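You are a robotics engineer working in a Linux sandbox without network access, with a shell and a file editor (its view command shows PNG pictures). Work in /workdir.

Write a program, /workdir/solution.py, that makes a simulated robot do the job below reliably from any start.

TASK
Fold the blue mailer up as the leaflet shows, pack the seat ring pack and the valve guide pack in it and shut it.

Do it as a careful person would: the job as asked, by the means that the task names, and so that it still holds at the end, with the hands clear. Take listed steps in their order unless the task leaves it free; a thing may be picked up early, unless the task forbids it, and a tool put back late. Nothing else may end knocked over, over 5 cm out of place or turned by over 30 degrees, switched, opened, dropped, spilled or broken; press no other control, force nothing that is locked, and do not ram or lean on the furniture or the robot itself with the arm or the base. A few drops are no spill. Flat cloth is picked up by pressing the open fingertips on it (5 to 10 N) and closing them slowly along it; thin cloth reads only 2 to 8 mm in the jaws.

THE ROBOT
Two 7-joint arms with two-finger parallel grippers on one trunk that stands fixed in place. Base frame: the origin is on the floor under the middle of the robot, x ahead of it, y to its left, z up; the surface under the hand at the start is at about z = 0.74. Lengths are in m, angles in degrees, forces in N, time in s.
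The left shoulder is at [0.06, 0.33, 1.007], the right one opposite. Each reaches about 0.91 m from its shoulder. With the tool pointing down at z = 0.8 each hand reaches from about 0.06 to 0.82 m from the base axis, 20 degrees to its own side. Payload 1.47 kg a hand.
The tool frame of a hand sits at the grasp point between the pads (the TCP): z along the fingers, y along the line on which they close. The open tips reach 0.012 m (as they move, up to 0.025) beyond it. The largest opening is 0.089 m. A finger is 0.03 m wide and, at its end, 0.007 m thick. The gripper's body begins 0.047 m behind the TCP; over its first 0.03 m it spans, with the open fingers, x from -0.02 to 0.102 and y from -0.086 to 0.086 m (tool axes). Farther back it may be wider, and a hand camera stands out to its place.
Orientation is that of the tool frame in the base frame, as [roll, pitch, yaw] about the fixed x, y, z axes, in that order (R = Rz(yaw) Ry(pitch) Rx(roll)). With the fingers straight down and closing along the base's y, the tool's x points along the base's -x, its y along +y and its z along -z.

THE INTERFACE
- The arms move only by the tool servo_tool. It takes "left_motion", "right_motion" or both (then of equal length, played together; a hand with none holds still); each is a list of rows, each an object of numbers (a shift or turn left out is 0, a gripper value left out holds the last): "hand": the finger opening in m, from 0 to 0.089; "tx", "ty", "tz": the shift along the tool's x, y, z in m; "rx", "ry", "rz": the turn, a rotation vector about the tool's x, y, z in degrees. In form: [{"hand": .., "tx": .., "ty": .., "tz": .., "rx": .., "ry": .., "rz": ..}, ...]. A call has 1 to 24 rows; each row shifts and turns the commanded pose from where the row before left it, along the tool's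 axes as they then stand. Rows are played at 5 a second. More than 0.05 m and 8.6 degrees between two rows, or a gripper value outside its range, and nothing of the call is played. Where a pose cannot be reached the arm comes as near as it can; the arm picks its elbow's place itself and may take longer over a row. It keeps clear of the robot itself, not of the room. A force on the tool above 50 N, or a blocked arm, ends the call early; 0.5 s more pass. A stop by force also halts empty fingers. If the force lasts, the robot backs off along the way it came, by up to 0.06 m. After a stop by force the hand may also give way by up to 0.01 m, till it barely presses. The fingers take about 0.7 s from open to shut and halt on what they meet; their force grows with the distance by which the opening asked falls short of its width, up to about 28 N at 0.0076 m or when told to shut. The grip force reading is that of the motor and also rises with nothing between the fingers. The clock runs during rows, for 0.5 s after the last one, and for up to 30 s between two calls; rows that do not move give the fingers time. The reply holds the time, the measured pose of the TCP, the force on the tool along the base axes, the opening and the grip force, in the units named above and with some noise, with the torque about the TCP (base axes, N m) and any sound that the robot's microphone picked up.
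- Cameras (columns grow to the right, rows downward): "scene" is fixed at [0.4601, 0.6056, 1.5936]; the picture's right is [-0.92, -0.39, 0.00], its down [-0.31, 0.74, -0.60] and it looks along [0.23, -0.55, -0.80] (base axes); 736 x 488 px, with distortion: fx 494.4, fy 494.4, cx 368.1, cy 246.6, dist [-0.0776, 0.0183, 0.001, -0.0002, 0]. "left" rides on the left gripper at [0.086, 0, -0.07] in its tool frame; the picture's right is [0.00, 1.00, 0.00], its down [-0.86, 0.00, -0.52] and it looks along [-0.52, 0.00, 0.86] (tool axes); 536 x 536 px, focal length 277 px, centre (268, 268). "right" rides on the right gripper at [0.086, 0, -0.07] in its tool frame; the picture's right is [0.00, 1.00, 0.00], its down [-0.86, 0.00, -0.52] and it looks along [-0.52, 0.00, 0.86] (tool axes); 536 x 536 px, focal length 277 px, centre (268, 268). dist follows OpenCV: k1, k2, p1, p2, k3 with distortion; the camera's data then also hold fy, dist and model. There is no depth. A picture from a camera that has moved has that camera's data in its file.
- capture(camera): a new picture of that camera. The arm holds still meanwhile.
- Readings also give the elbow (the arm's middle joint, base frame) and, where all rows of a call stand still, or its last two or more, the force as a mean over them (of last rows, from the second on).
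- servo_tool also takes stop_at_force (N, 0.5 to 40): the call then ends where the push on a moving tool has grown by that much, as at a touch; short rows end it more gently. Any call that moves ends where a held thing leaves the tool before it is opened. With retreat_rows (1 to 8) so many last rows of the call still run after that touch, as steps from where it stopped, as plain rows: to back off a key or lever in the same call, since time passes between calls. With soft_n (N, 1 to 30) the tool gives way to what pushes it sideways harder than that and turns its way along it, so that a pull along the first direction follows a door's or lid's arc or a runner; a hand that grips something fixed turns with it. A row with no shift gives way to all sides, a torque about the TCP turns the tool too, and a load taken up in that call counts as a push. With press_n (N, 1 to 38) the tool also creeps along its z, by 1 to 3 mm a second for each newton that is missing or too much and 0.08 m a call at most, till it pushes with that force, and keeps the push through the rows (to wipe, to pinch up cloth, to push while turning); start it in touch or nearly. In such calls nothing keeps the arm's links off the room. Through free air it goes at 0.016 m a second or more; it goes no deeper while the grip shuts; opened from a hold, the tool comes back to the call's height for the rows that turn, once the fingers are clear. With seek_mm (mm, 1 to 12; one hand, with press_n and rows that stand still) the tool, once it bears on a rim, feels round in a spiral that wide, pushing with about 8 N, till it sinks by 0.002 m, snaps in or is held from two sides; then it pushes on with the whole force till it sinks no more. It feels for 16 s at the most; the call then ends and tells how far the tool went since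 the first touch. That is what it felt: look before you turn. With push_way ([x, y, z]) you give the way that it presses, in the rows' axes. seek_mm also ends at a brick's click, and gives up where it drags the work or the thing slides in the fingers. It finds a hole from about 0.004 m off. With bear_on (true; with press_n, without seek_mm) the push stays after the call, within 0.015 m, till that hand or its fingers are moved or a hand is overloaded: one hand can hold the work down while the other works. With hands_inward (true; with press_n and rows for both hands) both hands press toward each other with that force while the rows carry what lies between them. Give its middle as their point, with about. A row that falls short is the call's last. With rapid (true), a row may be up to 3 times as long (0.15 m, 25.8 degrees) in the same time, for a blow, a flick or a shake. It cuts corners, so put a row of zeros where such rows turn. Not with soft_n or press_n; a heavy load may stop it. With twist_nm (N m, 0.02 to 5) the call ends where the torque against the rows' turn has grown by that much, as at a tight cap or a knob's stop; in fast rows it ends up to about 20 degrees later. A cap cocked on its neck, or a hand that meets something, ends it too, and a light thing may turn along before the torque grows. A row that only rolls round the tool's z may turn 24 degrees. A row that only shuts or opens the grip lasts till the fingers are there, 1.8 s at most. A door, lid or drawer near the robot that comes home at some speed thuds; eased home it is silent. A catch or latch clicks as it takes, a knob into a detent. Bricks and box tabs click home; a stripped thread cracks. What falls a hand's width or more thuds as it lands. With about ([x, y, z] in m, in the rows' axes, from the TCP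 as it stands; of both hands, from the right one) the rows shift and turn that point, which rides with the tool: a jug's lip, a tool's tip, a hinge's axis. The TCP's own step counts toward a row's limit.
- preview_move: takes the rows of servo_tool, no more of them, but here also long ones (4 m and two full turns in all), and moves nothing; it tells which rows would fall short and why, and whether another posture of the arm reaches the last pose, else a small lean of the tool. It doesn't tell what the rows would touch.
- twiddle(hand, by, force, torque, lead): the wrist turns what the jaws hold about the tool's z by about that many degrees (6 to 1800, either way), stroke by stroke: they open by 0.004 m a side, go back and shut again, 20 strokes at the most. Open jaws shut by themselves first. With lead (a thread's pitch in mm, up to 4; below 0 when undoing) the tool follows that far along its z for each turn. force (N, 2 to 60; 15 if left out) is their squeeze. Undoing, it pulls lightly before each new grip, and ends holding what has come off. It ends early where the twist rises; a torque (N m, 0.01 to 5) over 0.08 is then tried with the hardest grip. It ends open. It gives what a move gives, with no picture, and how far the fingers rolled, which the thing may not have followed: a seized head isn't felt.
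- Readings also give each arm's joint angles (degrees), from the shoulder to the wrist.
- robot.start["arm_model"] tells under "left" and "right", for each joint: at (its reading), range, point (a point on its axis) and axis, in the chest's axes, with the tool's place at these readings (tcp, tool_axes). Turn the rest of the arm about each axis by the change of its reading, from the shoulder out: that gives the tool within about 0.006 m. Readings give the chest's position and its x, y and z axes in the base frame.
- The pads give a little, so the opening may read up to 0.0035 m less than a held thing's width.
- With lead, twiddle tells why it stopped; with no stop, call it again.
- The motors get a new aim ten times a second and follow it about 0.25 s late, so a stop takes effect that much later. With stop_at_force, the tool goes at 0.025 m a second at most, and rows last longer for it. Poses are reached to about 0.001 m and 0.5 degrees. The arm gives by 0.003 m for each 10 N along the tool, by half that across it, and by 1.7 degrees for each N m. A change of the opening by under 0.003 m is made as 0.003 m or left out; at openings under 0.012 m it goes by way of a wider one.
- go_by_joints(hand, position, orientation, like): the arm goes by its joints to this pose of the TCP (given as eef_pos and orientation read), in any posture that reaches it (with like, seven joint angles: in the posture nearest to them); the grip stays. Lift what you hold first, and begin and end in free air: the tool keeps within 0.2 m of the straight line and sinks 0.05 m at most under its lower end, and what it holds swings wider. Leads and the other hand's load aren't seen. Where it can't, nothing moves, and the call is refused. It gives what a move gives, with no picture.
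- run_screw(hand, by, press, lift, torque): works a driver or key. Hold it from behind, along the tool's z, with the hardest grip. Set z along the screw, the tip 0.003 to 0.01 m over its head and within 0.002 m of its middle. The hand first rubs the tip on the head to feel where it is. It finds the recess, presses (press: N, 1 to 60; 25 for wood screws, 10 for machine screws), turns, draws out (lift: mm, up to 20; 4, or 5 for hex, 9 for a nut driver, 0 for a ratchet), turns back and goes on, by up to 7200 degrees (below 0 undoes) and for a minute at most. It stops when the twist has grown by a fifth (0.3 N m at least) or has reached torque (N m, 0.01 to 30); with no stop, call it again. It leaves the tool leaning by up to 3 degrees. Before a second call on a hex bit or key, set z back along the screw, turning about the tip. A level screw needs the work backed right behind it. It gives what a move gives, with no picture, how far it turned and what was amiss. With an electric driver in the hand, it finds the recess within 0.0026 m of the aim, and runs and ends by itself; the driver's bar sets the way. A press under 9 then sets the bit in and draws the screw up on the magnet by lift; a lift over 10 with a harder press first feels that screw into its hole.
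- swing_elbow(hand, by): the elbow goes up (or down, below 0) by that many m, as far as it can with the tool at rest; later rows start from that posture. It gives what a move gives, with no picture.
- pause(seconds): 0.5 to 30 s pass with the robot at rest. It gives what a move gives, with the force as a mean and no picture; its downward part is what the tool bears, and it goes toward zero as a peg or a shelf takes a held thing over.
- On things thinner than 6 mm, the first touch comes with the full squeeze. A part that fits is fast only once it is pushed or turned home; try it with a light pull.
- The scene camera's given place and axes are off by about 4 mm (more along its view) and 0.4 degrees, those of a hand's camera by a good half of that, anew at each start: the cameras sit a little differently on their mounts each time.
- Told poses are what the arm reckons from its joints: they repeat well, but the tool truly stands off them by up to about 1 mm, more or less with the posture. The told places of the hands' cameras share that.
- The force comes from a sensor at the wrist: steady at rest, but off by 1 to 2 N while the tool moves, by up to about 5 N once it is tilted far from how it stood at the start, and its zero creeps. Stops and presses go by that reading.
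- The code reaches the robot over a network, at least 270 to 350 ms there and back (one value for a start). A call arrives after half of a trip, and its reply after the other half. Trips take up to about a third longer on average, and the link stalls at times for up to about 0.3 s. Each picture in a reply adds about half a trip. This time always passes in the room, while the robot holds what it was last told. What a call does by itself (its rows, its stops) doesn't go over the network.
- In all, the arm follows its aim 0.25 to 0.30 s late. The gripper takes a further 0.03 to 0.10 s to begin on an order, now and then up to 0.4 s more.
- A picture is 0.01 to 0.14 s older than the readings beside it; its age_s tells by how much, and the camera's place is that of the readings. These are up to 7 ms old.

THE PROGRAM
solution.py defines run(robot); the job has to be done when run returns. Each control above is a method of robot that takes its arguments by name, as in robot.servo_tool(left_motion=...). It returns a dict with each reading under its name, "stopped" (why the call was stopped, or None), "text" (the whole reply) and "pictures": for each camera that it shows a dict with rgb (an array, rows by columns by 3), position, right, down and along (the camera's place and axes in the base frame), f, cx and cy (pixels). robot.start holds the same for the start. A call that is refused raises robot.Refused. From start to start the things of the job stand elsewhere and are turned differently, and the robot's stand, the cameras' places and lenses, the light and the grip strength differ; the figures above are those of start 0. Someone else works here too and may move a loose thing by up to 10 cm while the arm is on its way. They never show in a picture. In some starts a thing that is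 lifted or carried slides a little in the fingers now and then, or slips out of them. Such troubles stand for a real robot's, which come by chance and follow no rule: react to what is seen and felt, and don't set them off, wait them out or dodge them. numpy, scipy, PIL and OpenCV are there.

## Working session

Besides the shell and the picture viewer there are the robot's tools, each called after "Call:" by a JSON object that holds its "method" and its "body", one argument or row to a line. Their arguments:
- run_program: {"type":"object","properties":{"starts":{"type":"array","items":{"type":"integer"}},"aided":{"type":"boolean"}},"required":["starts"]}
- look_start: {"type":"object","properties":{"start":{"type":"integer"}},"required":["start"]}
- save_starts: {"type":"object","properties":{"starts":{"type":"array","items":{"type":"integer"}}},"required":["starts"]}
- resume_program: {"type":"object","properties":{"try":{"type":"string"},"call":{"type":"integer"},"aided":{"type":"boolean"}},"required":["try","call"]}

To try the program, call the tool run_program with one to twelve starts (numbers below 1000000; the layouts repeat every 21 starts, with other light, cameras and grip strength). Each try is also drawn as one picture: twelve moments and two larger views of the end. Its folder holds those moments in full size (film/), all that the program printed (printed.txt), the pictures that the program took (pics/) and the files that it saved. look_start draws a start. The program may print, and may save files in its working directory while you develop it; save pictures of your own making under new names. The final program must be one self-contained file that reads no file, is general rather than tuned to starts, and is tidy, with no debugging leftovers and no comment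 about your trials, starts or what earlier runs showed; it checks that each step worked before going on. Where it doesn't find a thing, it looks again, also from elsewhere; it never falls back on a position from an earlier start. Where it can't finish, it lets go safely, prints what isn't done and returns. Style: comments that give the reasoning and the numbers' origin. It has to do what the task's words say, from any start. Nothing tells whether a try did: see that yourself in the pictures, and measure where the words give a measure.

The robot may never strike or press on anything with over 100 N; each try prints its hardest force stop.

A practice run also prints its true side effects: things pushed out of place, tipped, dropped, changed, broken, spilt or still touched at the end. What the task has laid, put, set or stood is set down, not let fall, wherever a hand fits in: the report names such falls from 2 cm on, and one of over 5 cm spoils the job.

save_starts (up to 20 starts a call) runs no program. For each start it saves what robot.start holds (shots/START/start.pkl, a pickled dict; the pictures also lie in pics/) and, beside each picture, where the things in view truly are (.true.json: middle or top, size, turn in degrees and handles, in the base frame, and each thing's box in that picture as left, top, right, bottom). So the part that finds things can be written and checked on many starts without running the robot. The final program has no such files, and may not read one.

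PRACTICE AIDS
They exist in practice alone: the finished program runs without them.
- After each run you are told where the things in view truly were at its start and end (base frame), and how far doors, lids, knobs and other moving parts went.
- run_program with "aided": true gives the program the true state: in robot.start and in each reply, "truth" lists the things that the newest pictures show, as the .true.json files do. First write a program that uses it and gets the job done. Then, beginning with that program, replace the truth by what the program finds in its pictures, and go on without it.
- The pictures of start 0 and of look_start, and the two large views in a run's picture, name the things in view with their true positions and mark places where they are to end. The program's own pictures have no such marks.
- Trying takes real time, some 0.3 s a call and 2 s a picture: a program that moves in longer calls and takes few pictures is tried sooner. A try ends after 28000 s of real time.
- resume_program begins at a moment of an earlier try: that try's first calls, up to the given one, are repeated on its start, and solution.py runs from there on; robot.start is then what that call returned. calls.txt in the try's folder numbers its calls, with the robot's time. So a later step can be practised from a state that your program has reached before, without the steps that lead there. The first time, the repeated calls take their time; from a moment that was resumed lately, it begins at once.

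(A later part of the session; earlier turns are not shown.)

```bash
cd /workdir && cat src/b_vis.py
```

```text
# ------------------------------------------------------------------------------ seeing

def hand_boxes(opening):
    """The hand as boxes (low and high corner) in its tool frame, from the TCP."""
    inner, tip = opening / 2, tip_length(opening)
    boxes = [((-37, -55, -150), (37, 55, -47)),         # body
             ((-15, -70, -47), (15, 70, -32)),          # outer links
             ((-62, -35, -120), (-37, 35, -80)),        # motor
             ((-43, -43, -290), (43, 43, -150))]        # wrist
    for side in (1, -1):
        for start, end, thick in ((0, 38, 11), (38, 56, 23), (56, 80, 45)):     # finger, link
            y = sorted((side * inner, side * (inner + thick)))
            boxes.append(((-15, y[0], tip - end), (15, y[1], tip - start)))
    return np.array(boxes, float)


def sample(image, pixels):
    """Interpolated values of an image at (column, row) positions; 0 outside of it."""
    rows, columns = pixels[..., 1], pixels[..., 0]
    return map_coordinates(image, [rows, columns], order=1, prefilter=False)


class View:
    """One picture of a hand camera."""

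    def __init__(self, hand, picture, hands, mount):
        self.hand = hand
        self.mount = mount      # correction of the told camera: shift (mm), turn (degrees)
        self.told = (np.array(picture['position']) - TABLE) * 1000
        self.axes = np.array([picture[key] for key in ('right', 'down', 'along')], float)
        self.focal = picture['f']
        self.centre = vec(picture['cx'], picture['cy']) - 0.5
        self.rgb = picture['rgb'].astype(np.float32)
        red, green, blue = np.moveaxis(cv2.GaussianBlur(self.rgb, (0, 0), 0.6), -1, 0)
        self.blueness = blue - red
        # (B - R) / (B + R) is above 0.35 on the card and below 0.15 on the robot and the room.
        self.blue = ((self.blueness > 0.22 * (blue + red) + 3) & (blue > green)).astype(np.float32)
        self.free = self.unblocked(hands)

    def camera(self, mount=None):
        mount = self.mount if mount is None else mount
        bend = Rotation.from_rotvec(mount[3:], degrees=True).as_matrix()
        return self.told + mount[:3] @ self.axes, bend @ self.axes

    def project(self, points, mount=None):
        position, axes = self.camera(mount)
        seen = (points - position) @ axes.T
        return self.focal * seen[..., :2] / np.maximum(seen[..., 2:], 1) + self.centre

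    def rays(self, pixels):
        position, axes = self.camera()
        flat = (pixels - self.centre) / self.focal
        return position, np.concatenate([flat, np.ones_like(flat[..., :1])], -1) @ axes

    def on_level(self, pixels, height):
        """Where these pixels' rays meet a level plane; far away if they do not point down."""
        position, rays = self.rays(pixels)
        return position + rays * (height - position[2]) / np.minimum(rays[..., 2:], -1e-3)

    def unblocked(self, hands):
        """1 where neither hand is in the picture and its border is not near."""
        rows, columns = self.blue.shape
        position, rays = self.rays(np.stack(np.meshgrid(np.arange(1.5, columns, 4),
                                                        np.arange(1.5, rows, 4)), -1))
        free = np.ones(rays.shape[:2], np.uint8)
        for pose in hands:
            start, way = (position - pose.tcp) @ pose.axes, rays @ pose.axes + 1e-9
            for box in hand_boxes(pose.opening):
                low, high = (box[0] - start) / way, (box[1] - start) / way
                enter, leave = np.minimum(low, high).max(-1), np.maximum(low, high).min(-1)
                free[(leave > enter) & (leave > 0)] = 0
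        free = cv2.erode(free, np.ones((3, 3)), borderType=cv2.BORDER_CONSTANT, borderValue=0)
        return cv2.resize(free, (columns, rows), interpolation=cv2.INTER_NEAREST).astype(np.float32)


def label_blank():
    """A map of the flat blank at 2 cells per mm that holds each panel's number, else -1."""
    labels = np.full((1200, 1200), -1, np.int32)
    for number, panel in enumerate(PANELS.values()):
        corners = np.round((np.array(panel.outline) + 300) * 2 * 8).astype(np.int32)
        cv2.fillPoly(labels, [corners], number, shift=3)
    return labels


LABELS = label_blank()


def panel_at(flat):
    cells = np.clip(np.round((flat[..., :2] + 300) * 2), 0, 1199).astype(int)
    return LABELS[cells[..., 1], cells[..., 0]]


# Which panels share a crease; the last column stands for no panel.
JOINED = np.array([[name in (other, PANELS[other].parent) or panel.parent == other for other in PANELS] + [False]
                   for name, panel in PANELS.items()])


def rim_points():
    """Points round every panel: its number, (u, v, z), the outward normal, the panel beyond a crease."""
    found = []
    for number, panel in enumerate(PANELS.values()):
        corners = np.array(panel.outline, float)
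        for a, b in zip(corners, np.roll(corners, -1, 0)):
            count = max(1, round(np.linalg.norm(b - a) / 5))
            normal = vec(b[1] - a[1], a[0] - b[0]) / np.linalg.norm(b - a)
            if panel_at((a + b) / 2 + normal * 1.2) == number:
                normal = -normal
            for point in a + (b - a) * ((np.arange(count) + 0.5) / count)[:, None]:
                beyond = panel_at(point + normal * 0.8)
                if JOINED[number, beyond]:      # only the outside of a crease can be on the contour
                    found.append((number, (*point, 0), (*normal, 0), beyond))
                else:
                    found += [(number, (*point, z), (*normal, 0), -1) for z in (0, CARD)]
    return [np.array(column) for column in zip(*found)]


RIM_PANEL, RIM_POINT, RIM_NORMAL, RIM_BEYOND = rim_points()
RIM_CUT = RIM_BEYOND < 0


class Shape:
    """The mailer at one place and with one set of crease angles, in the world."""

    def __init__(self, place, angles):
        frames = fold(angles).values()
        self.axes = turn(Z, place.yaw) @ np.array([axes for axes, _ in frames])
        self.shifts = place.world([shift for _, shift in frames])

    def turned(self, flat, which):
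        return np.einsum('nij,nj->ni', self.axes[RIM_PANEL[which]], flat)

    def rim(self, which):
        return self.turned(RIM_POINT[which], which) + self.shifts[RIM_PANEL[which]]

    def cast(self, start, rays):
        """The multiple of each ray at which it meets the card, and whether that is blue, not a cut."""
        nearest, blue = np.full(len(rays), np.inf), np.zeros(len(rays), bool)
        for number, (axes, shift) in enumerate(zip(self.axes, self.shifts)):
            origin, way = (start - shift) @ axes, rays @ axes + 1e-9
            reaches = np.sort((vec(0, CARD)[:, None] - origin[2]) / way[:, 2], axis=0)
            entered, left = panel_at(origin + way * reaches[..., None])
            reach = np.where(entered == number, *reaches)
            hit = ((entered == number) | (left == number)) & (reach > 0) & (reach < nearest)
            nearest[hit], blue[hit] = reach[hit], JOINED[number, entered[hit]]
        return nearest, blue

    def contour(self, view):
        """The rim points where this view should see blue end: numbers, pixels, outward normals.

        That is the outline against the room, and every cut edge that shows its brown flutes.
        """
        camera, _ = view.camera()
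        which = np.arange(len(RIM_PANEL))
        points = self.rim(which)
        sight = (camera - points) / np.linalg.norm(camera - points, axis=1)[:, None]
        own, beyond = ((sight * self.axes[panels, :, 2]).sum(1) for panels in (RIM_PANEL, RIM_BEYOND))
        # A cut counts on the face toward the camera. A panel seen edge-on hides its crease behind its cut.
        usable = np.where(RIM_CUT, (own > 0) == (RIM_POINT[:, 2] > 0), np.minimum(abs(own), abs(beyond)) > 0.12)
        which = which[usable & (sample(view.free, view.project(points)) > 0.9)]
        points = points[which]
        pixels = view.project(points)
        outward = self.turned(RIM_NORMAL[which], which)
        sheet = self.axes[RIM_PANEL[which], :, 2]
        along = view.project(points + np.cross(sheet, outward)) - pixels
        normals = along[:, ::-1] * (1, -1) / (np.linalg.norm(along, axis=1)[:, None] + 1e-9)

        def across(step):
            return ((view.project(points + step) - pixels) * normals).sum(1)

        normals *= np.sign(across(outward))[:, None]
        flutes = across(sheet * (CARD - 2 * RIM_POINT[which, 2:]))
        in_sight = self.cast(camera, points - camera)[0] > 1 - 2 / np.linalg.norm(points - camera, axis=1)
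        blue_inside = np.all([self.cast(*view.rays(pixels - gap * normals))[1] for gap in (1, 3)], axis=0)
        clear, wide = (np.isinf(self.cast(*view.rays(pixels + gap * normals))[0]) for gap in (0.8, 3))
        keep = in_sight & blue_inside & np.where(RIM_CUT[which], wide | (flutes > 2), clear & wide)
        return which[keep], pixels[keep], normals[keep]


def edge_offsets(view, pixels, normals, reach):
    """How far along each normal the blue really ends, within reach (px); NaN where it does not."""
    steps = np.arange(-reach - 1.5, reach + 1.6, 0.5)
    line = pixels[:, None] + normals[:, None] * steps[:, None]
    blueness, blue = sample(view.blueness, line), sample(view.blue, line)
    ends = (blue[:, :-6] - blue[:, 6:] > 0.5) & (sample(view.free, line)[:, 6:] > 0.9)
    drop = blueness[:, 2:-4] - blueness[:, 4:-2]
    best = np.argmax(drop * ends / (1 + (steps[3:-3] / reach) ** 2), axis=1)
    rows = np.arange(len(pixels))
    window = np.clip(best[:, None] + np.arange(-2, 3), 0, drop.shape[1] - 1)
    weights = np.maximum(drop[rows[:, None], window], 1e-6) ** 2
    offsets = (steps[3:-3][window] * weights).sum(1) / weights.sum(1)
    return np.where(ends[rows, best], offsets, np.nan)


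def agreement(views, place, angles, reach=3):
    """How many contour points the pictures confirm within reach (px), and how many there are."""
    shape = Shape(place, angles)
    offsets = np.concatenate([edge_offsets(view, *shape.contour(view)[1:], reach) for view in views])
    return (np.abs(offsets) < reach).sum(), len(offsets)


def search_place(views, place, angles, span, swing, step):
    """The best place on a grid round this one: blue just inside the contour and none outside."""
    shape = Shape(place, angles)
    shifts = np.stack(np.meshgrid(*[np.arange(-span, span + 1, step)] * 2, [0]), -1).reshape(-1, 3)
    yaws = place.yaw + np.arange(-swing, swing + 0.1, step / 2.5)   # a degree moves the rim 2.5 mm
    scores = np.zeros((len(yaws), len(shifts)))
    for view in views:
        which = shape.contour(view)[0]
        which = which[::len(which) // 70 + 1]
        rim, outward = shape.rim(which), shape.turned(RIM_NORMAL[which], which) * step
        soft = cv2.blur(view.blue, (7, 7))
        for row, yaw in enumerate(yaws):
            inside, outside = (view.project(place._replace(yaw=yaw).world(place.local(points)) + shifts[:, None])
                               for points in (rim - outward, rim + outward))
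            free = sample(view.free, inside) * sample(view.free, outside)
            scores[row] += (free * (sample(soft, inside) - sample(soft, outside) - 0.2)).sum(1)
    row, column = np.unravel_index(scores.argmax(), scores.shape)
    return Place(place.x + shifts[column, 0], place.y + shifts[column, 1], wrap(yaws[row]))


def refine(views, place, angles, loose=(), calibrate=False):
    """Fit the place, the loose creases and, if asked, the camera mounts to the blue's edges."""
    mounts = {view.hand: view.mount for view in views} if calibrate else {}
    start = np.concatenate([place, [angles.get(name, 0) for name in loose], *mounts.values()])
    # Doubt before looking; the mounts' is that which the task gives for the hand cameras.
    doubt = np.array([8, 8, 5] + [6] * len(loose) + [2.5, 2.5, 2.5, 0.25, 0.25, 0.25] * len(mounts))

    def unpack(values):
        rest = values[3 + len(loose):].reshape(-1, 6)
        return Place(*values[:3]), {**angles, **dict(zip(loose, values[3:]))}, dict(zip(mounts, rest))

    def misses(values, matches):
        where, creases, tried = unpack(values)
        shape = Shape(where, creases)
        return np.concatenate([((view.project(shape.rim(which), tried.get(view.hand)) - edge) * normals).sum(1)
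                               for view, which, edge, normals in matches])

    values = start.copy()
    for reach in (12, 9, 6, 4, 3, 2):
        where, creases, tried = unpack(values)
        for hand, mount in tried.items():
            mounts[hand][:] = mount
        matches = []
        for view in views:
            which, pixels, normals = Shape(where, creases).contour(view)
            offsets = edge_offsets(view, pixels, normals, reach)
            found = np.isfinite(offsets)
            matches.append((view, which[found], (pixels + normals * offsets[:, None])[found], normals[found]))
        miss = misses(values, matches)
        slopes = np.array([misses(values + nudge, matches) - miss for nudge in np.eye(len(values)) * 0.01]).T / 0.01
        step = np.zeros(len(values))
        for _ in range(4):      # reweighted, so that false edges count little
            weights = 1 / (1 + ((miss + slopes @ step) / (reach / 3)) ** 2)
            step = -np.linalg.solve(slopes.T * weights @ slopes + np.diag(doubt ** -2.0),
                                    slopes.T * weights @ miss + (values - start) / doubt ** 2)
        values = values + step
    return unpack(values)[:2]


def scan_crease(views, place, angles, name):
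    """The angle of one crease that the pictures confirm best; in doubt, the one nearest to the given."""
    tried = np.arange(-6, 91 if name == 'lid' else 115, 4.0)     # a lid is shut at 90
    confirmed, expected = np.transpose([agreement(views, place, {**angles, name: angle}, 4) for angle in tried])
    return tried[np.argmax(confirmed - 0.6 * expected - np.abs(tried - angles[name]) / 10)]
```

```bash
cd /workdir && cat src/c_find.py src/d_robot.py
```

```text
def tints(view):
    """log(R / G) and log(B / G) less those of the bare table, which cancels the colour cast."""
    red, green, blue = np.moveaxis(cv2.GaussianBlur(view.rgb, (0, 0), 0.7) + 4, -1, 0)
    tint = np.log([red / green, blue / green])
    rows, columns = np.nonzero((view.free > view.blue) & (red > blue))
    x, y, _ = view.on_level(np.stack([columns, rows], -1), 0).T
    table = (abs(x - 590) < 130) & (abs(y) < 480)     # on the table wherever the robot stands
    if table.sum() < 500:
        raise Failed('the camera does not see the table')
    return tint - np.median(tint[:, rows[table], columns[table]], axis=1)[:, None, None]


def foreign(view, tint):
    """From -1 on wood to 1 on what is greyer, greener or more orange; 0 where a hand is in the way.

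    The grain varies the tint by 0.04, and shadows make the wood up to 0.1 redder.
    """
    beyond = np.maximum(tint[1] - tint[0] - 0.12, tint[0] - 0.17)
    return np.clip(beyond / 0.05, -1, 1) * view.free


def find_edge(views):
    """The table's near edge, as a frame on it whose x points into the table."""
    depths, yaws = np.arange(220, 520, 1.0), np.arange(-20, 20, 0.25)
    along = np.outer(np.arange(-350, 351, 10), Y)
    scores = np.zeros((len(yaws), len(depths)))
    for view in views:
        other = foreign(view, tints(view)) * (1 - view.blue)
        for row, yaw in enumerate(yaws):
            lines = Place(0, 0, yaw).world(along) + np.outer(depths, X)[:, None]
            before, behind = (sample(other, view.project(lines + X * gap)) for gap in (-2, 2))
            scores[row] += (np.maximum(before, 0) * np.maximum(-behind, 0)).sum(1)
    if scores.max() < 20:       # 200 mm of it
        raise Failed("the table's edge was not found")
    rows, columns = np.nonzero(scores > 0.9 * scores.max())
    return Place(depths[columns].mean(), 0, yaws[rows].mean())


class Pack(NamedTuple):
    name: str
    size: tuple     # length, width and height, measured in close pictures
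    green: bool     # else it is orange
    side: int       # of the tray's half that it is to have, as the sign of v

    def corners(self):
        return np.array([(x, y, z) for x in (-0.5, 0.5) for y in (-0.5, 0.5) for z in (0, 1)]) * self.size


PACKS = (Pack('seat ring pack', (80, 42, 16), True, 1), Pack('valve guide pack', (56, 50, 17), False, -1))


def coloured(view, tint, green):
    """Where the picture shows a pack's green or orange."""
    hue = (tint[0] < -0.5) & (tint[1] < 0.3) if green else tint[0] > 0.17
    return hue & (view.free > view.blue) & (view.rgb.max(-1) > 30)


def patches(view, pack):
    """The middles of the largest patches of the pack's colour that lie within reach."""
    mask = coloured(view, tints(view), pack.green).astype(np.uint8)
    mask = cv2.morphologyEx(cv2.morphologyEx(mask, cv2.MORPH_CLOSE, np.ones((5, 5))), cv2.MORPH_OPEN, np.ones((5, 5)))
    _, _, stats, middles = cv2.connectedComponentsWithStats(mask)
    areas = stats[1:, cv2.CC_STAT_AREA]
    points = [view.on_level(middles[1 + blob], pack.size[2]) for blob in np.argsort(-areas)[:4] if areas[blob] > 60]
    return [point for point in points if 250 < point[0] < 850 and abs(point[1]) < 560]


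def find_pack(view, pack):
    """Where the pack lies flat, from the outline that covers most of what is neither wood nor card."""
    tint = tints(view)
    own = coloured(view, tint, pack.green)
    evidence = np.where((view.blue > 0) | coloured(view, tint, not pack.green), -view.free, foreign(view, tint))

    def outline(values):
        pixels = view.project(Place(*values).world(pack.corners()))
        hull = cv2.convexHull(np.round(pixels * 8).astype(np.int32))
        return cv2.fillConvexPoly(np.zeros(evidence.shape, np.uint8), hull, 1, shift=3) > 0

    def climb(values):
        score = evidence[outline(values)].sum()
        for step in (8, 4, 2, 1, 0.5):
            while True:
                tried = values + np.vstack([np.eye(3), -np.eye(3)]) * (step, step, 1.5 * step)
                scores = [evidence[outline(each)].sum() for each in tried]
                if max(scores) <= score:
                    break
                score, values = max(scores), tried[np.argmax(scores)]
        return score, Place(*values)

    for x, y, _ in patches(view, pack):
        _, place = max(climb(vec(x, y, yaw)) for yaw in range(0, 180, 45))
        inside = outline(place)
        rim = (cv2.dilate(inside.astype(np.uint8), np.ones((11, 11))) > 0) & ~inside
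        if evidence[inside].mean() > 0.6 and evidence[rim].mean() < -0.2 and own[inside].mean() > 0.1:
            return place
    return None


# ------------------------------------------------------------------------------ moving

def turn_between(axes, other):
    """The rotation vector (degrees, in the first set of axes) that leads to the second set."""
    return Rotation.from_matrix(axes.T @ other).as_rotvec(degrees=True)


class Arm:
    """One arm's joints, to pick a posture from which it can follow a whole path."""

    LEVER = 300     # mm of miss that count as much as a radian

    def __init__(self, model, chest):
        origin = (np.array(chest) - TABLE) * 1000
        self.zero = np.array(model['at'])
        self.low, self.high = np.transpose(model['range'])
        self.axes = np.array(model['axis']) / np.linalg.norm(model['axis'], axis=1)[:, None]
        self.points = np.array(model['point']) * 1000 + origin
        self.tcp = np.array(model['tcp']) * 1000 + origin
        self.tool = Rotation.from_matrix(np.transpose(model['tool_axes'])).as_matrix()

    def miss(self, joints, pose):
        """How far these joints leave the tool from the pose, and its motion per radian of each."""
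        bend, shift, axes, points = np.eye(3), np.zeros(3), [], []
        for axis, point, angle in zip(self.axes, self.points, joints - self.zero):
            axes.append(bend @ axis)
            points.append(bend @ point + shift)
            own = turn(axis, angle)
            bend, shift = bend @ own, shift + bend @ (point - own @ point)
        tcp, tool = bend @ self.tcp + shift, bend @ self.tool
        twist = tool @ np.radians(turn_between(tool, pose.axes))
        return (np.concatenate([pose.tcp - tcp, self.LEVER * twist]),
                np.vstack([np.cross(axes, tcp - points).T, self.LEVER * np.transpose(axes)]))

    def solve(self, pose, joints, upright=False):
        """Joints near the given ones for the pose, and the miss (mm).

        With `upright` the third joint stays as it is; at 0 it keeps the elbow on top.
        """
        for _ in range(60):
            miss, slopes = self.miss(joints, pose)
            if np.linalg.norm(miss) < 0.1:
                break
            if upright:
                slopes[:, 2] = 0
            step = np.degrees(slopes.T @ np.linalg.solve(slopes @ slopes.T + 100 * np.eye(6), miss))
            joints = np.clip(joints + step / max(1, np.abs(step).max() / 17), self.low, self.high)
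        return joints, np.linalg.norm(miss)

    def margin(self, joints, path):
        """How far (degrees) the joints stay from their limits on the path; less where it is missed."""
        margin = 25
        for pose in path:
            joints, miss = self.solve(pose, joints)
            margin = min(margin, np.minimum(joints - self.low, self.high - joints).min() - 10 * miss)
        return margin

    def posture(self, path):
        """Joints for the path's first pose that leave room on all of it, with the elbow near the top."""
        choices = []
        for swing in (0, -20, 20):
            for roll in (-135, -45, 45, 135):
                joints, miss = self.solve(path[0], vec(20, 20, swing, 90, 0, 70, roll), upright=True)
                if miss < 1 and joints[5] > 0:      # a wrist bent backward has little room
                    choices.append((self.margin(joints, path) - 0.3 * abs(swing), joints.tolist()))
        if not choices:
            raise Failed('the place is out of reach')
        return max(choices)[1]


class Robot:
    """The controls, in world poses."""

    def __init__(self, api):
        self.api, self.reply = api, api.start
        self.arms = {hand: Arm(api.start['arm_model'][hand], api.start['chest position']) for hand in HANDS}
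        self.mounts = {hand: np.zeros(6) for hand in HANDS}
        self.aim = {hand: self.measured(hand) for hand in HANDS}
        self.clicks = 0

    def measured(self, hand):
        axes = Rotation.from_euler('xyz', self.reply[f'{hand}_orientation'], degrees=True).as_matrix()
        return Pose.at_tcp((np.array(self.reply[f'{hand}_eef_pos']) - TABLE) * 1000, axes, self.width(hand))

    def width(self, hand):
        return self.reply[f'{hand}_width'] * 1000

    def force(self, hand):
        return np.array(self.reply[f'{hand}_ft_force'])

    def call(self, control, **arguments):
        try:
            reply = getattr(self.api, control)(**arguments)
        except self.api.Refused as refusal:
            raise Failed(f'the robot refused a call ({refusal})') from None
        self.reply = {**self.reply, **reply}        # a picture comes without the readings
        self.clicks += sum(line.count('click') for line in reply['text'].splitlines() if line.startswith('heard'))
        return reply

    def wait(self, seconds):
        self.call('pause', seconds=seconds)

    def view(self, hand):
        picture = self.call('capture', camera=hand)['pictures'][hand]
        return View(hand, picture, [self.measured(each) for each in HANDS], self.mounts[hand])

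    def hop(self, hand, path):
        """Go by the joints to the path's first pose, in a posture that suits the rest of it."""
        pose = path[0]
        self.call('go_by_joints', hand=hand, position=(pose.tcp / 1000 + TABLE).tolist(),
                  orientation=Rotation.from_matrix(pose.axes).as_euler('xyz', degrees=True).tolist(),
                  like=self.arms[hand].posture(path))
        self.aim[hand] = pose.opened(self.aim[hand].opening)
        self.take_bearing(hand)

    def move(self, ways, step=30, still=0, **feel):
        """Take each hand through its poses, both in step, by `step` mm or 8 degrees a row at most.

        `still` rows at the end give the fingers and the card time; `feel` goes to servo_tool.
        """
        legs = max(len(way) for way in ways.values())
        rows = {hand: [self.aim[hand]] for hand in ways}
        for leg in range(legs):
            ends = {hand: (rows[hand][-1], way[min(leg, len(way) - 1)]) for hand, way in ways.items()}
            count = int(max(max(np.linalg.norm(b.tcp - a.tcp) / step,
                                np.linalg.norm(turn_between(a.axes, b.axes)) / 8)
                            for a, b in ends.values()) - 1e-6) + 1
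            for hand, (a, b) in ends.items():
                rows[hand] += [self.between(a, b, part) for part in np.arange(1, count + 1) / count]
        rows = {hand: poses[1:] + poses[-1:] * still for hand, poses in rows.items()}
        for first in range(0, len(next(iter(rows.values()))), 24):
            self.play({hand: poses[first:first + 24] for hand, poses in rows.items()}, feel)

    @staticmethod
    def between(a, b, part):
        bend = Rotation.from_rotvec(turn_between(a.axes, b.axes) * part, degrees=True).as_matrix()
        opening = a.opening + (b.opening - a.opening) * part
        # The fingers reach openings under 12 only by way of a wider one, so they shut instead.
        return Pose.at_tcp(a.tcp + (b.tcp - a.tcp) * part, a.axes @ bend, opening if opening >= 12 else 0)

    def play(self, rows, feel):
        motions = {f'{hand}_motion': [] for hand in rows}
        for hand, poses in rows.items():
            for a, b in zip([self.aim[hand]] + poses, poses):
                numbers = [*(b.tcp - a.tcp) @ a.axes / 1000, *turn_between(a.axes, b.axes)]
                row = dict(zip(('tx', 'ty', 'tz', 'rx', 'ry', 'rz'), map(float, numbers)))
                if abs(b.opening - a.opening) > 1e-6:
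                    row['hand'] = float(min(b.opening / 1000, 0.089))
                motions[f'{hand}_motion'].append(row)
        reply = self.call('servo_tool', **motions, **feel)
        trouble = reply['stopped'] or ('a pose is out of reach' if 'out of reach' in reply['text'] else None)
        self.aim.update({hand: poses[-1] for hand, poses in rows.items()})
        if trouble:
            for hand in HANDS:
                self.take_bearing(hand)
            raise Stopped(trouble)

    def take_bearing(self, hand):
        """Go on from the measured pose, as the robot does after a stop and after letting go."""
        now, asked = self.measured(hand), self.aim[hand].opening
        self.aim[hand] = now if abs(now.opening - asked) > 4 else now.opened(asked)
```

```bash
cd /workdir && cat src/e_poses.py && sed -n 1,300p src/f_job.py
```

```text
# ------------------------------------------------------------------------------ hand poses
# The leans keep the gripper's body and camera off the table, the standing panels and the other
# hand. They follow from the blank's sizes above and the gripper's in the task.

FRONT_CREASE = vec(-52.5, 0, CARD / 2)
BACK_CREASE = vec(52.5, 0, CARD / 2)
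SIDE_CREASE = vec(0, 83.5, 0)


def touch(panel, angles, u, v, axes, length=0, opening=0, fingers=(-1, 1)):
    """The pose in which the last `length` of these fingers lies on a panel's outside at (u, v)."""
    point, normal = on_panel(panel, angles, u, v)
    across = [side * (opening / 2 + depth) for side in fingers for depth in (0, 7)]
    middle = Y * np.mean(across)
    corners = np.array([(x, y, z) for x in (-15, 15) for y in across for z in (0, -length)]) - middle
    return Pose(point - axes @ middle - normal * (corners @ axes.T @ normal).min(), axes, opening)


def lifting_base(angle, radius=150):
    """The lower finger under the front panel while the base tilts up about the back crease."""
    axes = lean(0, 45, 90)
    point = BACK_CREASE + turn(Y, angle) @ vec(-radius, 45, -CARD / 2)
    return Pose(point - axes[:, 1] * 17, axes, 30)


def pushing_front(angle):
    return touch('front', {'front': angle}, -96, 32, lean(0, 45, 270), 16 if angle < 45 else 0, 30, (-1,))


def pushing_back(angle, axes):
    """Shut fingers behind the lid's wing; beyond 112 they move in, nearer to the crease."""
    part = np.clip((angle - 112) / 20, 0, 1)
    return touch('lid', {'back': angle}, 168 - 40 * part, 103 - 50 * part, axes, 25)


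def gripping_front(angle, opening=0):
    tip, _ = on_panel('front', {'front': angle}, -82.5, 35, CARD / 2)
    return Pose(tip, turn(Y, angle - 90) @ lean(30, 0, 270), opening)


def pushing_ear(wall, wall_angle, angle):
    if wall == 'front':
        axes = lean(np.interp(angle, [0, 45, 120], [35, 40, 52]), np.interp(angle, [0, 45, 120], [20, 15, 0]), 180)
    else:
        axes = lean(np.interp(angle, [0, 60], [53, 45]), np.interp(angle, [0, 45, 90, 140], [0, 15, 15, 10]), 180)
    ear = f'left {wall} ear'
    return touch(ear, {wall: wall_angle, ear: angle}, 71 * PANELS[wall].way[0],
                 np.interp(angle, [0, 40, 110, 155], [114, 111, 108, 112]), axes, np.interp(angle, [0, 40], [14, 0]))


def raising_side(angle):
    """Shut fingers under the end of the side flap, which rises in one piece."""
    axes = lean(np.interp(angle, [10, 50], [46, 55]), np.interp(angle, [30, 80], [0, 28]), 180)
    return touch('left inner', {'left outer': angle}, np.interp(angle, [30, 80], [0, 4]), 190, axes,
                 np.interp(angle, [10, 45], [18, 0]))


def rolling_side(angle):
    """The inner finger rolls the flap over the ears while the outer one backs the wall.

    The wall top's crease takes about 0.8 of the bend until it is square.
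    """
    out = np.interp(angle, [0, 60, 90, 115, 135, 150], [55, 55, 45, 32, 15, 0])
    axes, top = lean(out, 28, 180), min(90, 0.8 * angle)
    point, normal = on_panel('left inner', {'left outer': 90, 'left top': top, 'left inner': angle - top},
                             4, 148 + np.interp(angle, [0, 60, 90, 115, 180], [40, 22, 14, 14, 40]))
    outward = -axes[:, 1]
    point = point + normal * (max(0, 7 * outward @ normal) + 15 * abs(axes[:, 0] @ normal))
    opening = np.interp(angle, [30, 55], [45, (85.5 - point[1] + 15 * abs(axes[1, 0])) / cos(out)])
    return Pose(point + outward * opening / 2, axes, opening)


def astride_side(opening, height):
    """The outer finger on the outside of the side wall, the inner one in the tray."""
    return Pose(vec(4, 85.5 - opening / 2, height), lean(0, 28, 180), opening)


def pinning_side(height):
    """The fingers astride the top of the side wall, where the lid and its wing pass by."""
    axes = lean(42, 0, 180)
    return Pose(vec(5, 81.5, height) - axes[:, 1] * 8, axes, 16)


def gripping_tuck(lid, angle, opening=0):
    """A grip on the tuck flap from the side, so that a roll of the wrist bends its crease."""
    angles = {'back': 89, 'lid': lid, 'tuck': angle}
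    tip, _ = on_panel('tuck', angles, 241.5, 42, CARD / 2)
    return Pose(tip, turn(Y, 1 - lid - angle) @ lean(65, 0, 270), opening)


def pushing_wing(angle):
    axes = lean(np.interp(angle, [0, 60], [65, 58]), np.interp(angle, [0, 45, 120], [0, 10, 5]), 180)
    return touch('left wing', {'back': 89, 'left wing': angle}, 175,
                 np.interp(angle, [40, 110, 155], [104, 102, 104]), axes, np.interp(angle, [0, 40], [14, 0]))


def astride_lid(lid, near, inset, opening=None, tuck=0):
    """One fingertip on the lid, `inset` from its front crease, and the other before the tuck flap.

    With no opening given, that finger touches the flap as it stands at the angle `tuck`.
    """
    axes, angles = lean(0, near, 270), {'back': 89, 'lid': lid, 'tuck': tuck}
    point, _ = on_panel('lid', angles, PANELS['tuck'].crease - inset, 12)
    forward = -axes[:, 1]
    if opening is None:
        flap, normal = on_panel('tuck', angles, 230, 12)
        opening = (flap - point) @ normal / (forward @ normal)
    return Pose(point + forward * opening / 2, axes, opening)


# ------------------------------------------------------------------------------ the job

CLEAR = 265                 # fingertip height that passes over the upright lid, 213 high
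TRIES = 3
LARGE = {'front', 'back', 'lid', 'tuck'}    # panels that show well enough to be measured at each look
# Where a left hand waits: every lean is a short swing from here, and its camera sees the mailer.
ASIDE = Pose(vec(460, 240, CLEAR), lean(20, 0, 250))
LOOKOUTS = vec((560, 280, 250), (680, 200, 250), (480, 150, 270), (600, 420, 250))


def steps(first, last, size):
    return np.linspace(first, last, int(np.ceil(abs(last - first) / size)) + 1)


class Job:
    """What is known of the mailer, and the steps that fold, fill and shut it."""

    def __init__(self, api):
        self.robot = Robot(api)
        self.place = Place(540, 0, 0)       # the middle of the hands' reach, until it is seen
        self.angles = {}
        self.locked = set()         # creases that a side wall's tabs hold
        self.edge = None
        self.room = (-300, 300)     # y of the packs on either side
        self.holder = None          # the hand that has the front wall

    # -------------------------------------------------------------------------- means

    def go(self, ways, frame=None, **options):
        """Move hands to a pose or through a list of them, given in the mailer's frame."""
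        frame = frame or self.place
        self.robot.move({hand: [frame.pose(hand, pose) for pose in ([way] if isinstance(way, Pose) else way)]
                         for hand, way in ways.items()}, **options)

    def at(self, hand, frame=None):
        return (frame or self.place).local_pose(hand, self.robot.aim[hand])

    def overhead(self, hand, pose):
        """The pose at the clear height above this one, drawn toward the shoulder if it is far out."""
        wrist = pose.back(250).tip - self.robot.arms[hand].points[0]
        reach = np.hypot(*wrist[:2])
        return pose.up(CLEAR - pose.tip[2]).shifted(-wrist * (1, 1, 0) * max(0, 1 - 570 / reach))

    def retire(self, *hands):
        """Straight up, then out to the side."""
        now = {hand: self.at(hand, WORLD) for hand in hands}
        rises = {hand: [self.overhead(hand, self.robot.aim[hand])] for hand in hands if now[hand].tip[2] < CLEAR - 20}
        if rises:
            self.robot.move(rises, step=49)
        for hand in hands:
            if np.linalg.norm(now[hand].tip - ASIDE.tip) > 20:
                self.robot.hop(hand, [WORLD.pose(hand, ASIDE)])

    def approach(self, paths, frame=None):
        """Bring hands down to the first poses of their paths, in postures that suit all of them."""
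        self.retire(*paths)
        for hand, path in paths.items():
            path = [(frame or self.place).pose(hand, pose) for pose in path]
            self.robot.hop(hand, [self.overhead(hand, path[0]), *path])
        self.go({hand: path[0] for hand, path in paths.items()}, frame, step=49)
        for hand in paths:
            self.robot.take_bearing(hand)

    def release(self, hand, opening, back):
        """Open the fingers and draw them off along their length."""
        self.go({hand: self.at(hand).opened(opening)}, still=1)
        self.robot.take_bearing(hand)
        self.go({hand: self.at(hand).back(back)})
        if hand == self.holder:
            self.holder = None

    def fit(self, views, moved=None, calibrate=False):
        """Take over the fit to these pictures if they confirm it.

        `moved` names creases that may stand anyhow, each with its likeliest angle.
        """
        moved = moved or {}
        loose = sorted({*moved, *self.angles.keys() & LARGE} - self.locked)
        place, angles = self.place, {**self.angles, **moved}
        for span in (0, 32):
            if span:
                place = search_place(views, self.place, angles, span, 12, 4)
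            for name, likeliest in moved.items():
                place, angles = refine(views, place, angles, loose)
                angles[name] = scan_crease(views, place, {**angles, name: likeliest}, name)
            place, angles = refine(views, place, angles, loose, calibrate)
            confirmed, expected = agreement(views, place, angles)
            if confirmed > max(30, 0.7 * expected):
                self.place, self.angles = place, angles
                return
        raise Failed('the mailer is not seen where it should be')

    def look(self, moved=None):
        """Measure the mailer anew from where the hands are."""
        self.fit([self.robot.view(hand) for hand in HANDS], moved)

    def views_from(self, pose):
        self.approach(dict.fromkeys(HANDS, [pose]), WORLD)
        return [self.robot.view(hand) for hand in HANDS]

    def find_again(self):
        """Look from both sides for a mailer that may have been moved by 100."""
        views = [self.robot.view(hand) for hand in HANDS]
        self.place = search_place(views, self.place, self.angles, 128, 40, 8)
        self.fit(views, {name: self.angles[name] for name in PANELS if name in self.angles.keys() - self.locked})

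    def clear_hands(self):
        """Let go of whatever is held and get both hands out of the way."""
        for hand in sorted(HANDS, key=lambda each: each == self.holder):
            width = self.robot.width(hand)
            if self.at(hand).tip[2] < CLEAR - 50:
                self.release(hand, min(88, width + 20) if width > 1.5 else 0, 50)
            self.retire(hand)

    def attempt(self, step, *arguments):
        for count in range(TRIES):
            try:
                if count:
                    self.clear_hands()
                    self.find_again()
                return step(*arguments)
            except Failed:
                if count == TRIES - 1:
                    raise

    def require(self, crease, least):
        if self.angles[crease] < least:
            raise Failed(f'the {crease} panel stands at only {self.angles[crease]:.0f} degrees')

    # -------------------------------------------------------------------------- the flat blank

    def survey(self):
        """Find the blank, the table's edge and the free strip between the packs."""
        views = [self.robot.view(hand) for hand in HANDS]
        ahead = self.views_from(Pose(vec(520, 170, 270), lean(0, 0, 180), 88))
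        views += ahead
        self.edge = find_edge(ahead)
        self.place = search_place(views, self.place, {}, 210, 180, 14)
        self.place = search_place(views, self.place, {}, 14, 6, 7)
        self.fit(views)
        self.fit(views, calibrate=True)
        spots = [next(filter(None, (find_pack(view, pack) for view in views[::-1])), None) for pack in PACKS]
        left = min((spot.y for spot in spots if spot and spot.y > self.place.y), default=self.place.y + 270)
        right = max((spot.y for spot in spots if spot and spot.y < self.place.y), default=self.place.y - 270)
        self.room = right, left

    def lane(self):
        """The y for the mailer: as near straight ahead as leaves room to each pack.

        That is 205 for a flat side flap or 121 for a wing, and then some for the hand.
        """
        right, left = (y - SIGN[side] * (255 if f'{side} inner' in self.locked else 290)
                       for y, side in zip(self.room, ('right', 'left')))
        return np.clip(0, right, left) if right < left else (right + left) / 2

    def line_up(self, slack):
        """Slide the blank on two fingertips until its front panel overhangs the edge by 40."""
        goal = Place(*self.edge.world((70, self.lane(), 0))[:2], self.edge.yaw)
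        middle, hub = X * 70, X * 30    # it turns about the one; 112 round the other is all card
        press = Pose(Y * 112, lean(0, 0, 180))      # 3 into the card gives about 6 N
        for stroke in range(14):
            shift, swing = goal.world(middle) - self.place.world(middle), wrap(goal.yaw - self.place.yaw)
            if max(abs(goal.x - self.place.x), abs(goal.y - self.place.y) / 3, 2 * abs(swing)) < slack:
                return

            def partway(part):
                yaw = self.place.yaw + swing * part
                return Place(*(self.place.world(middle) + shift * part - turn(Z, yaw) @ middle)[:2], yaw)

            # The card follows the fingers by about 0.8; no fingertip goes farther than 110.
            share = min(1.2, 110 / (np.linalg.norm(shift) + 2.2 * abs(swing)))
            frames = [Place(*partway(part).world(hub)[:2], swing * (part - share / 2))
                      for part in np.linspace(0, share, 6)]
            if not stroke:
                self.approach(dict.fromkeys(HANDS, [press.up(70), press]), frames[0])
            self.go(dict.fromkeys(HANDS, press.up(15)), frames[0])
            self.go(dict.fromkeys(HANDS, press), frames[0], step=6, still=1)
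            self.robot.move({hand: [frame.pose(hand, press) for frame in frames] for hand in HANDS}, step=6, still=1)
            self.go(dict.fromkeys(HANDS, [press.up(15), press.up(90)]), frames[-1])
            self.place = partway(0.8 * share)
            self.look()
        raise Failed('the blank does not slide to the edge')

    def calibrate(self):
        """Close pictures from three sides of each hand tell how its camera sits."""
        self.line_up(4)
        poses = [Pose(vec(0, 195, 75), lean(0, 0, 95)), Pose(vec(20, 140, 75), lean(0, 0, 180)),
                 Pose(vec(20, 140, 75), lean(0, 0, 265))]
        self.approach(dict.fromkeys(HANDS, poses))
        views = []
        for pose in poses:
            self.go(dict.fromkeys(HANDS, pose))
            views += [self.robot.view(hand) for hand in HANDS]
        self.fit(views)
        self.fit(views, calibrate=True)

    def look_at_edge(self):
        self.look()
        if abs(self.edge.local(self.place.origin)[0] - 70) > 10 or abs(wrap(self.place.yaw - self.edge.yaw)) > 5:
            raise Failed('the blank has left its place at the edge')

    def lift_back(self, hand):
        """Tilt the base up while the back panel is held down, so that the lid stays up for a finger."""
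        self.line_up(8)
        holder = OTHER[hand]
        hold = Pose(vec(88, 45, -3), lean(30, -12, 180))       # about 15 N
        arc = [lifting_base(angle) for angle in steps(0, 90, 6)]
        below = lifting_base(0, 185).up(-9)
        self.approach({holder: [hold.up(60), hold], hand: [below.up(70), below, *arc]})
        self.look_at_edge()
        self.go({holder: hold.up(20), hand: below})
        self.go({holder: hold, hand: arc[0].up(-9)}, step=6, still=1)
        self.go({hand: arc}, step=12, still=3)
        self.go({hand: arc[:6:-1]}, step=12, still=1)
        self.go({holder: [hold.up(12), hold._replace(tip=vec(40, 110, 100))]}, step=15)
        self.go({hand: arc[6::-1]}, step=12, still=1)
        self.go({hand: [arc[0].back(30), arc[0].back(90)]})
        self.look({'back': 37})
        self.require('back', 28)

    def fold_front(self, hand):
        self.line_up(8)
        holder = OTHER[hand]
        hold = Pose(vec(15, 50, -2), lean(35, 0, 180))
        under = pushing_front(0).up(-8)
        self.approach({holder: [hold.up(60), hold], hand: [under.back(80), *map(pushing_front, (0, 60, 150))]})
        self.look_at_edge()
        self.go({holder: hold.up(25), hand: under.back(30)})
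        self.go({holder: hold, hand: under}, step=6, still=1)
        self.overbend(hand, pushing_front, 0, 150, 65, 14)
        self.go({hand: self.at(hand).back(60)})
        self.go({holder: [hold.up(20), hold.back(60).up(60)]})
        self.look({'front': 81})
        self.require('front', 72)

    def overbend(self, hand, pushing, first, farthest, last, seconds):
        """Push a panel far over, give its crease time to set and let it come back gently."""
        self.go({hand: [pushing(angle) for angle in steps(first, farthest, 8)]}, step=12, still=1)
        self.robot.wait(seconds)
        self.go({hand: [pushing(angle) for angle in steps(farthest, last, 12)]}, step=15)

    def fold_back(self, hand):
        holder = OTHER[hand]
        hold, axes = Pose(vec(0, 120, 1), lean(45, 0, 180)), lean(40, -12, 180)
        first = self.angles['back'] - 10
        beside = pushing_back(first, axes).shifted(Y * 50)
        self.approach({holder: [hold.up(60), hold], hand: [beside.up(60), *(pushing_back(angle, axes) for angle in (first, 100, 148))]})
        self.look()
        self.go({holder: hold.up(25), hand: beside})
        self.go({holder: hold, hand: pushing_back(first, axes)}, step=8, still=1)
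        self.overbend(hand, lambda angle: pushing_back(angle, axes), first, 148, 66, 14)
        self.go({hand: self.at(hand).shifted(Y * 60)})
        self.go({holder: [hold.up(20), hold.back(60).up(60)]})
        self.look({'back': 83})
        self.require('back', 72)

    # -------------------------------------------------------------------------- the tray

    def hold_front(self, hand):
        """Have the front wall in this hand, at the place where both arms reach round the mailer."""
        if self.holder == hand and 1.5 < self.robot.width(hand) < 6:
            return
        if self.holder:
            self.release(self.holder, 30, 90)
        self.retire(OTHER[hand])
        self.approach({hand: [gripping_front(85, 40).back(70), gripping_front(85)]})
        self.look()
        grip = gripping_front(np.clip(self.angles['front'], 75, 90), 40)
        self.go({hand: grip.back(30)})
        self.go({hand: grip}, step=10)
        self.go({hand: grip._replace(opening=0)}, still=2)
        self.holder = hand
        if not 1.5 < self.robot.width(hand) < 6:
            raise Failed('the front wall is not in the fingers')
        # 170 from the edge keeps the hands off the leaflet's stand; the arms work best at 550.
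        self.carry(Place(min(550, self.edge.x + 170), self.lane(), 0))

    def carry(self, goal):
        if 'front' not in self.locked:
            self.angles['front'] = 85
        self.go({self.holder: gripping_front(self.angles['front'])}, goal, step=15, still=1)
        self.place = goal

    def fold_ear(self, hand, wall):
        self.hold_front(OTHER[hand])
        ear = f'{hand} {wall} ear'

        def pushing(angle):
            return pushing_ear(wall, self.angles[wall], angle)

        def behind():
            _, normal = on_panel(f'left {wall} ear', {wall: self.angles[wall]}, 0, 0)
            return pushing(0).shifted(normal * 10)

        self.approach({hand: [behind().back(45), *map(pushing, (0, 90, 155))]})
        self.look()
        self.go({hand: [behind().back(45), behind()]})
        self.overbend(hand, pushing, 0, 155, 70, 8)
```

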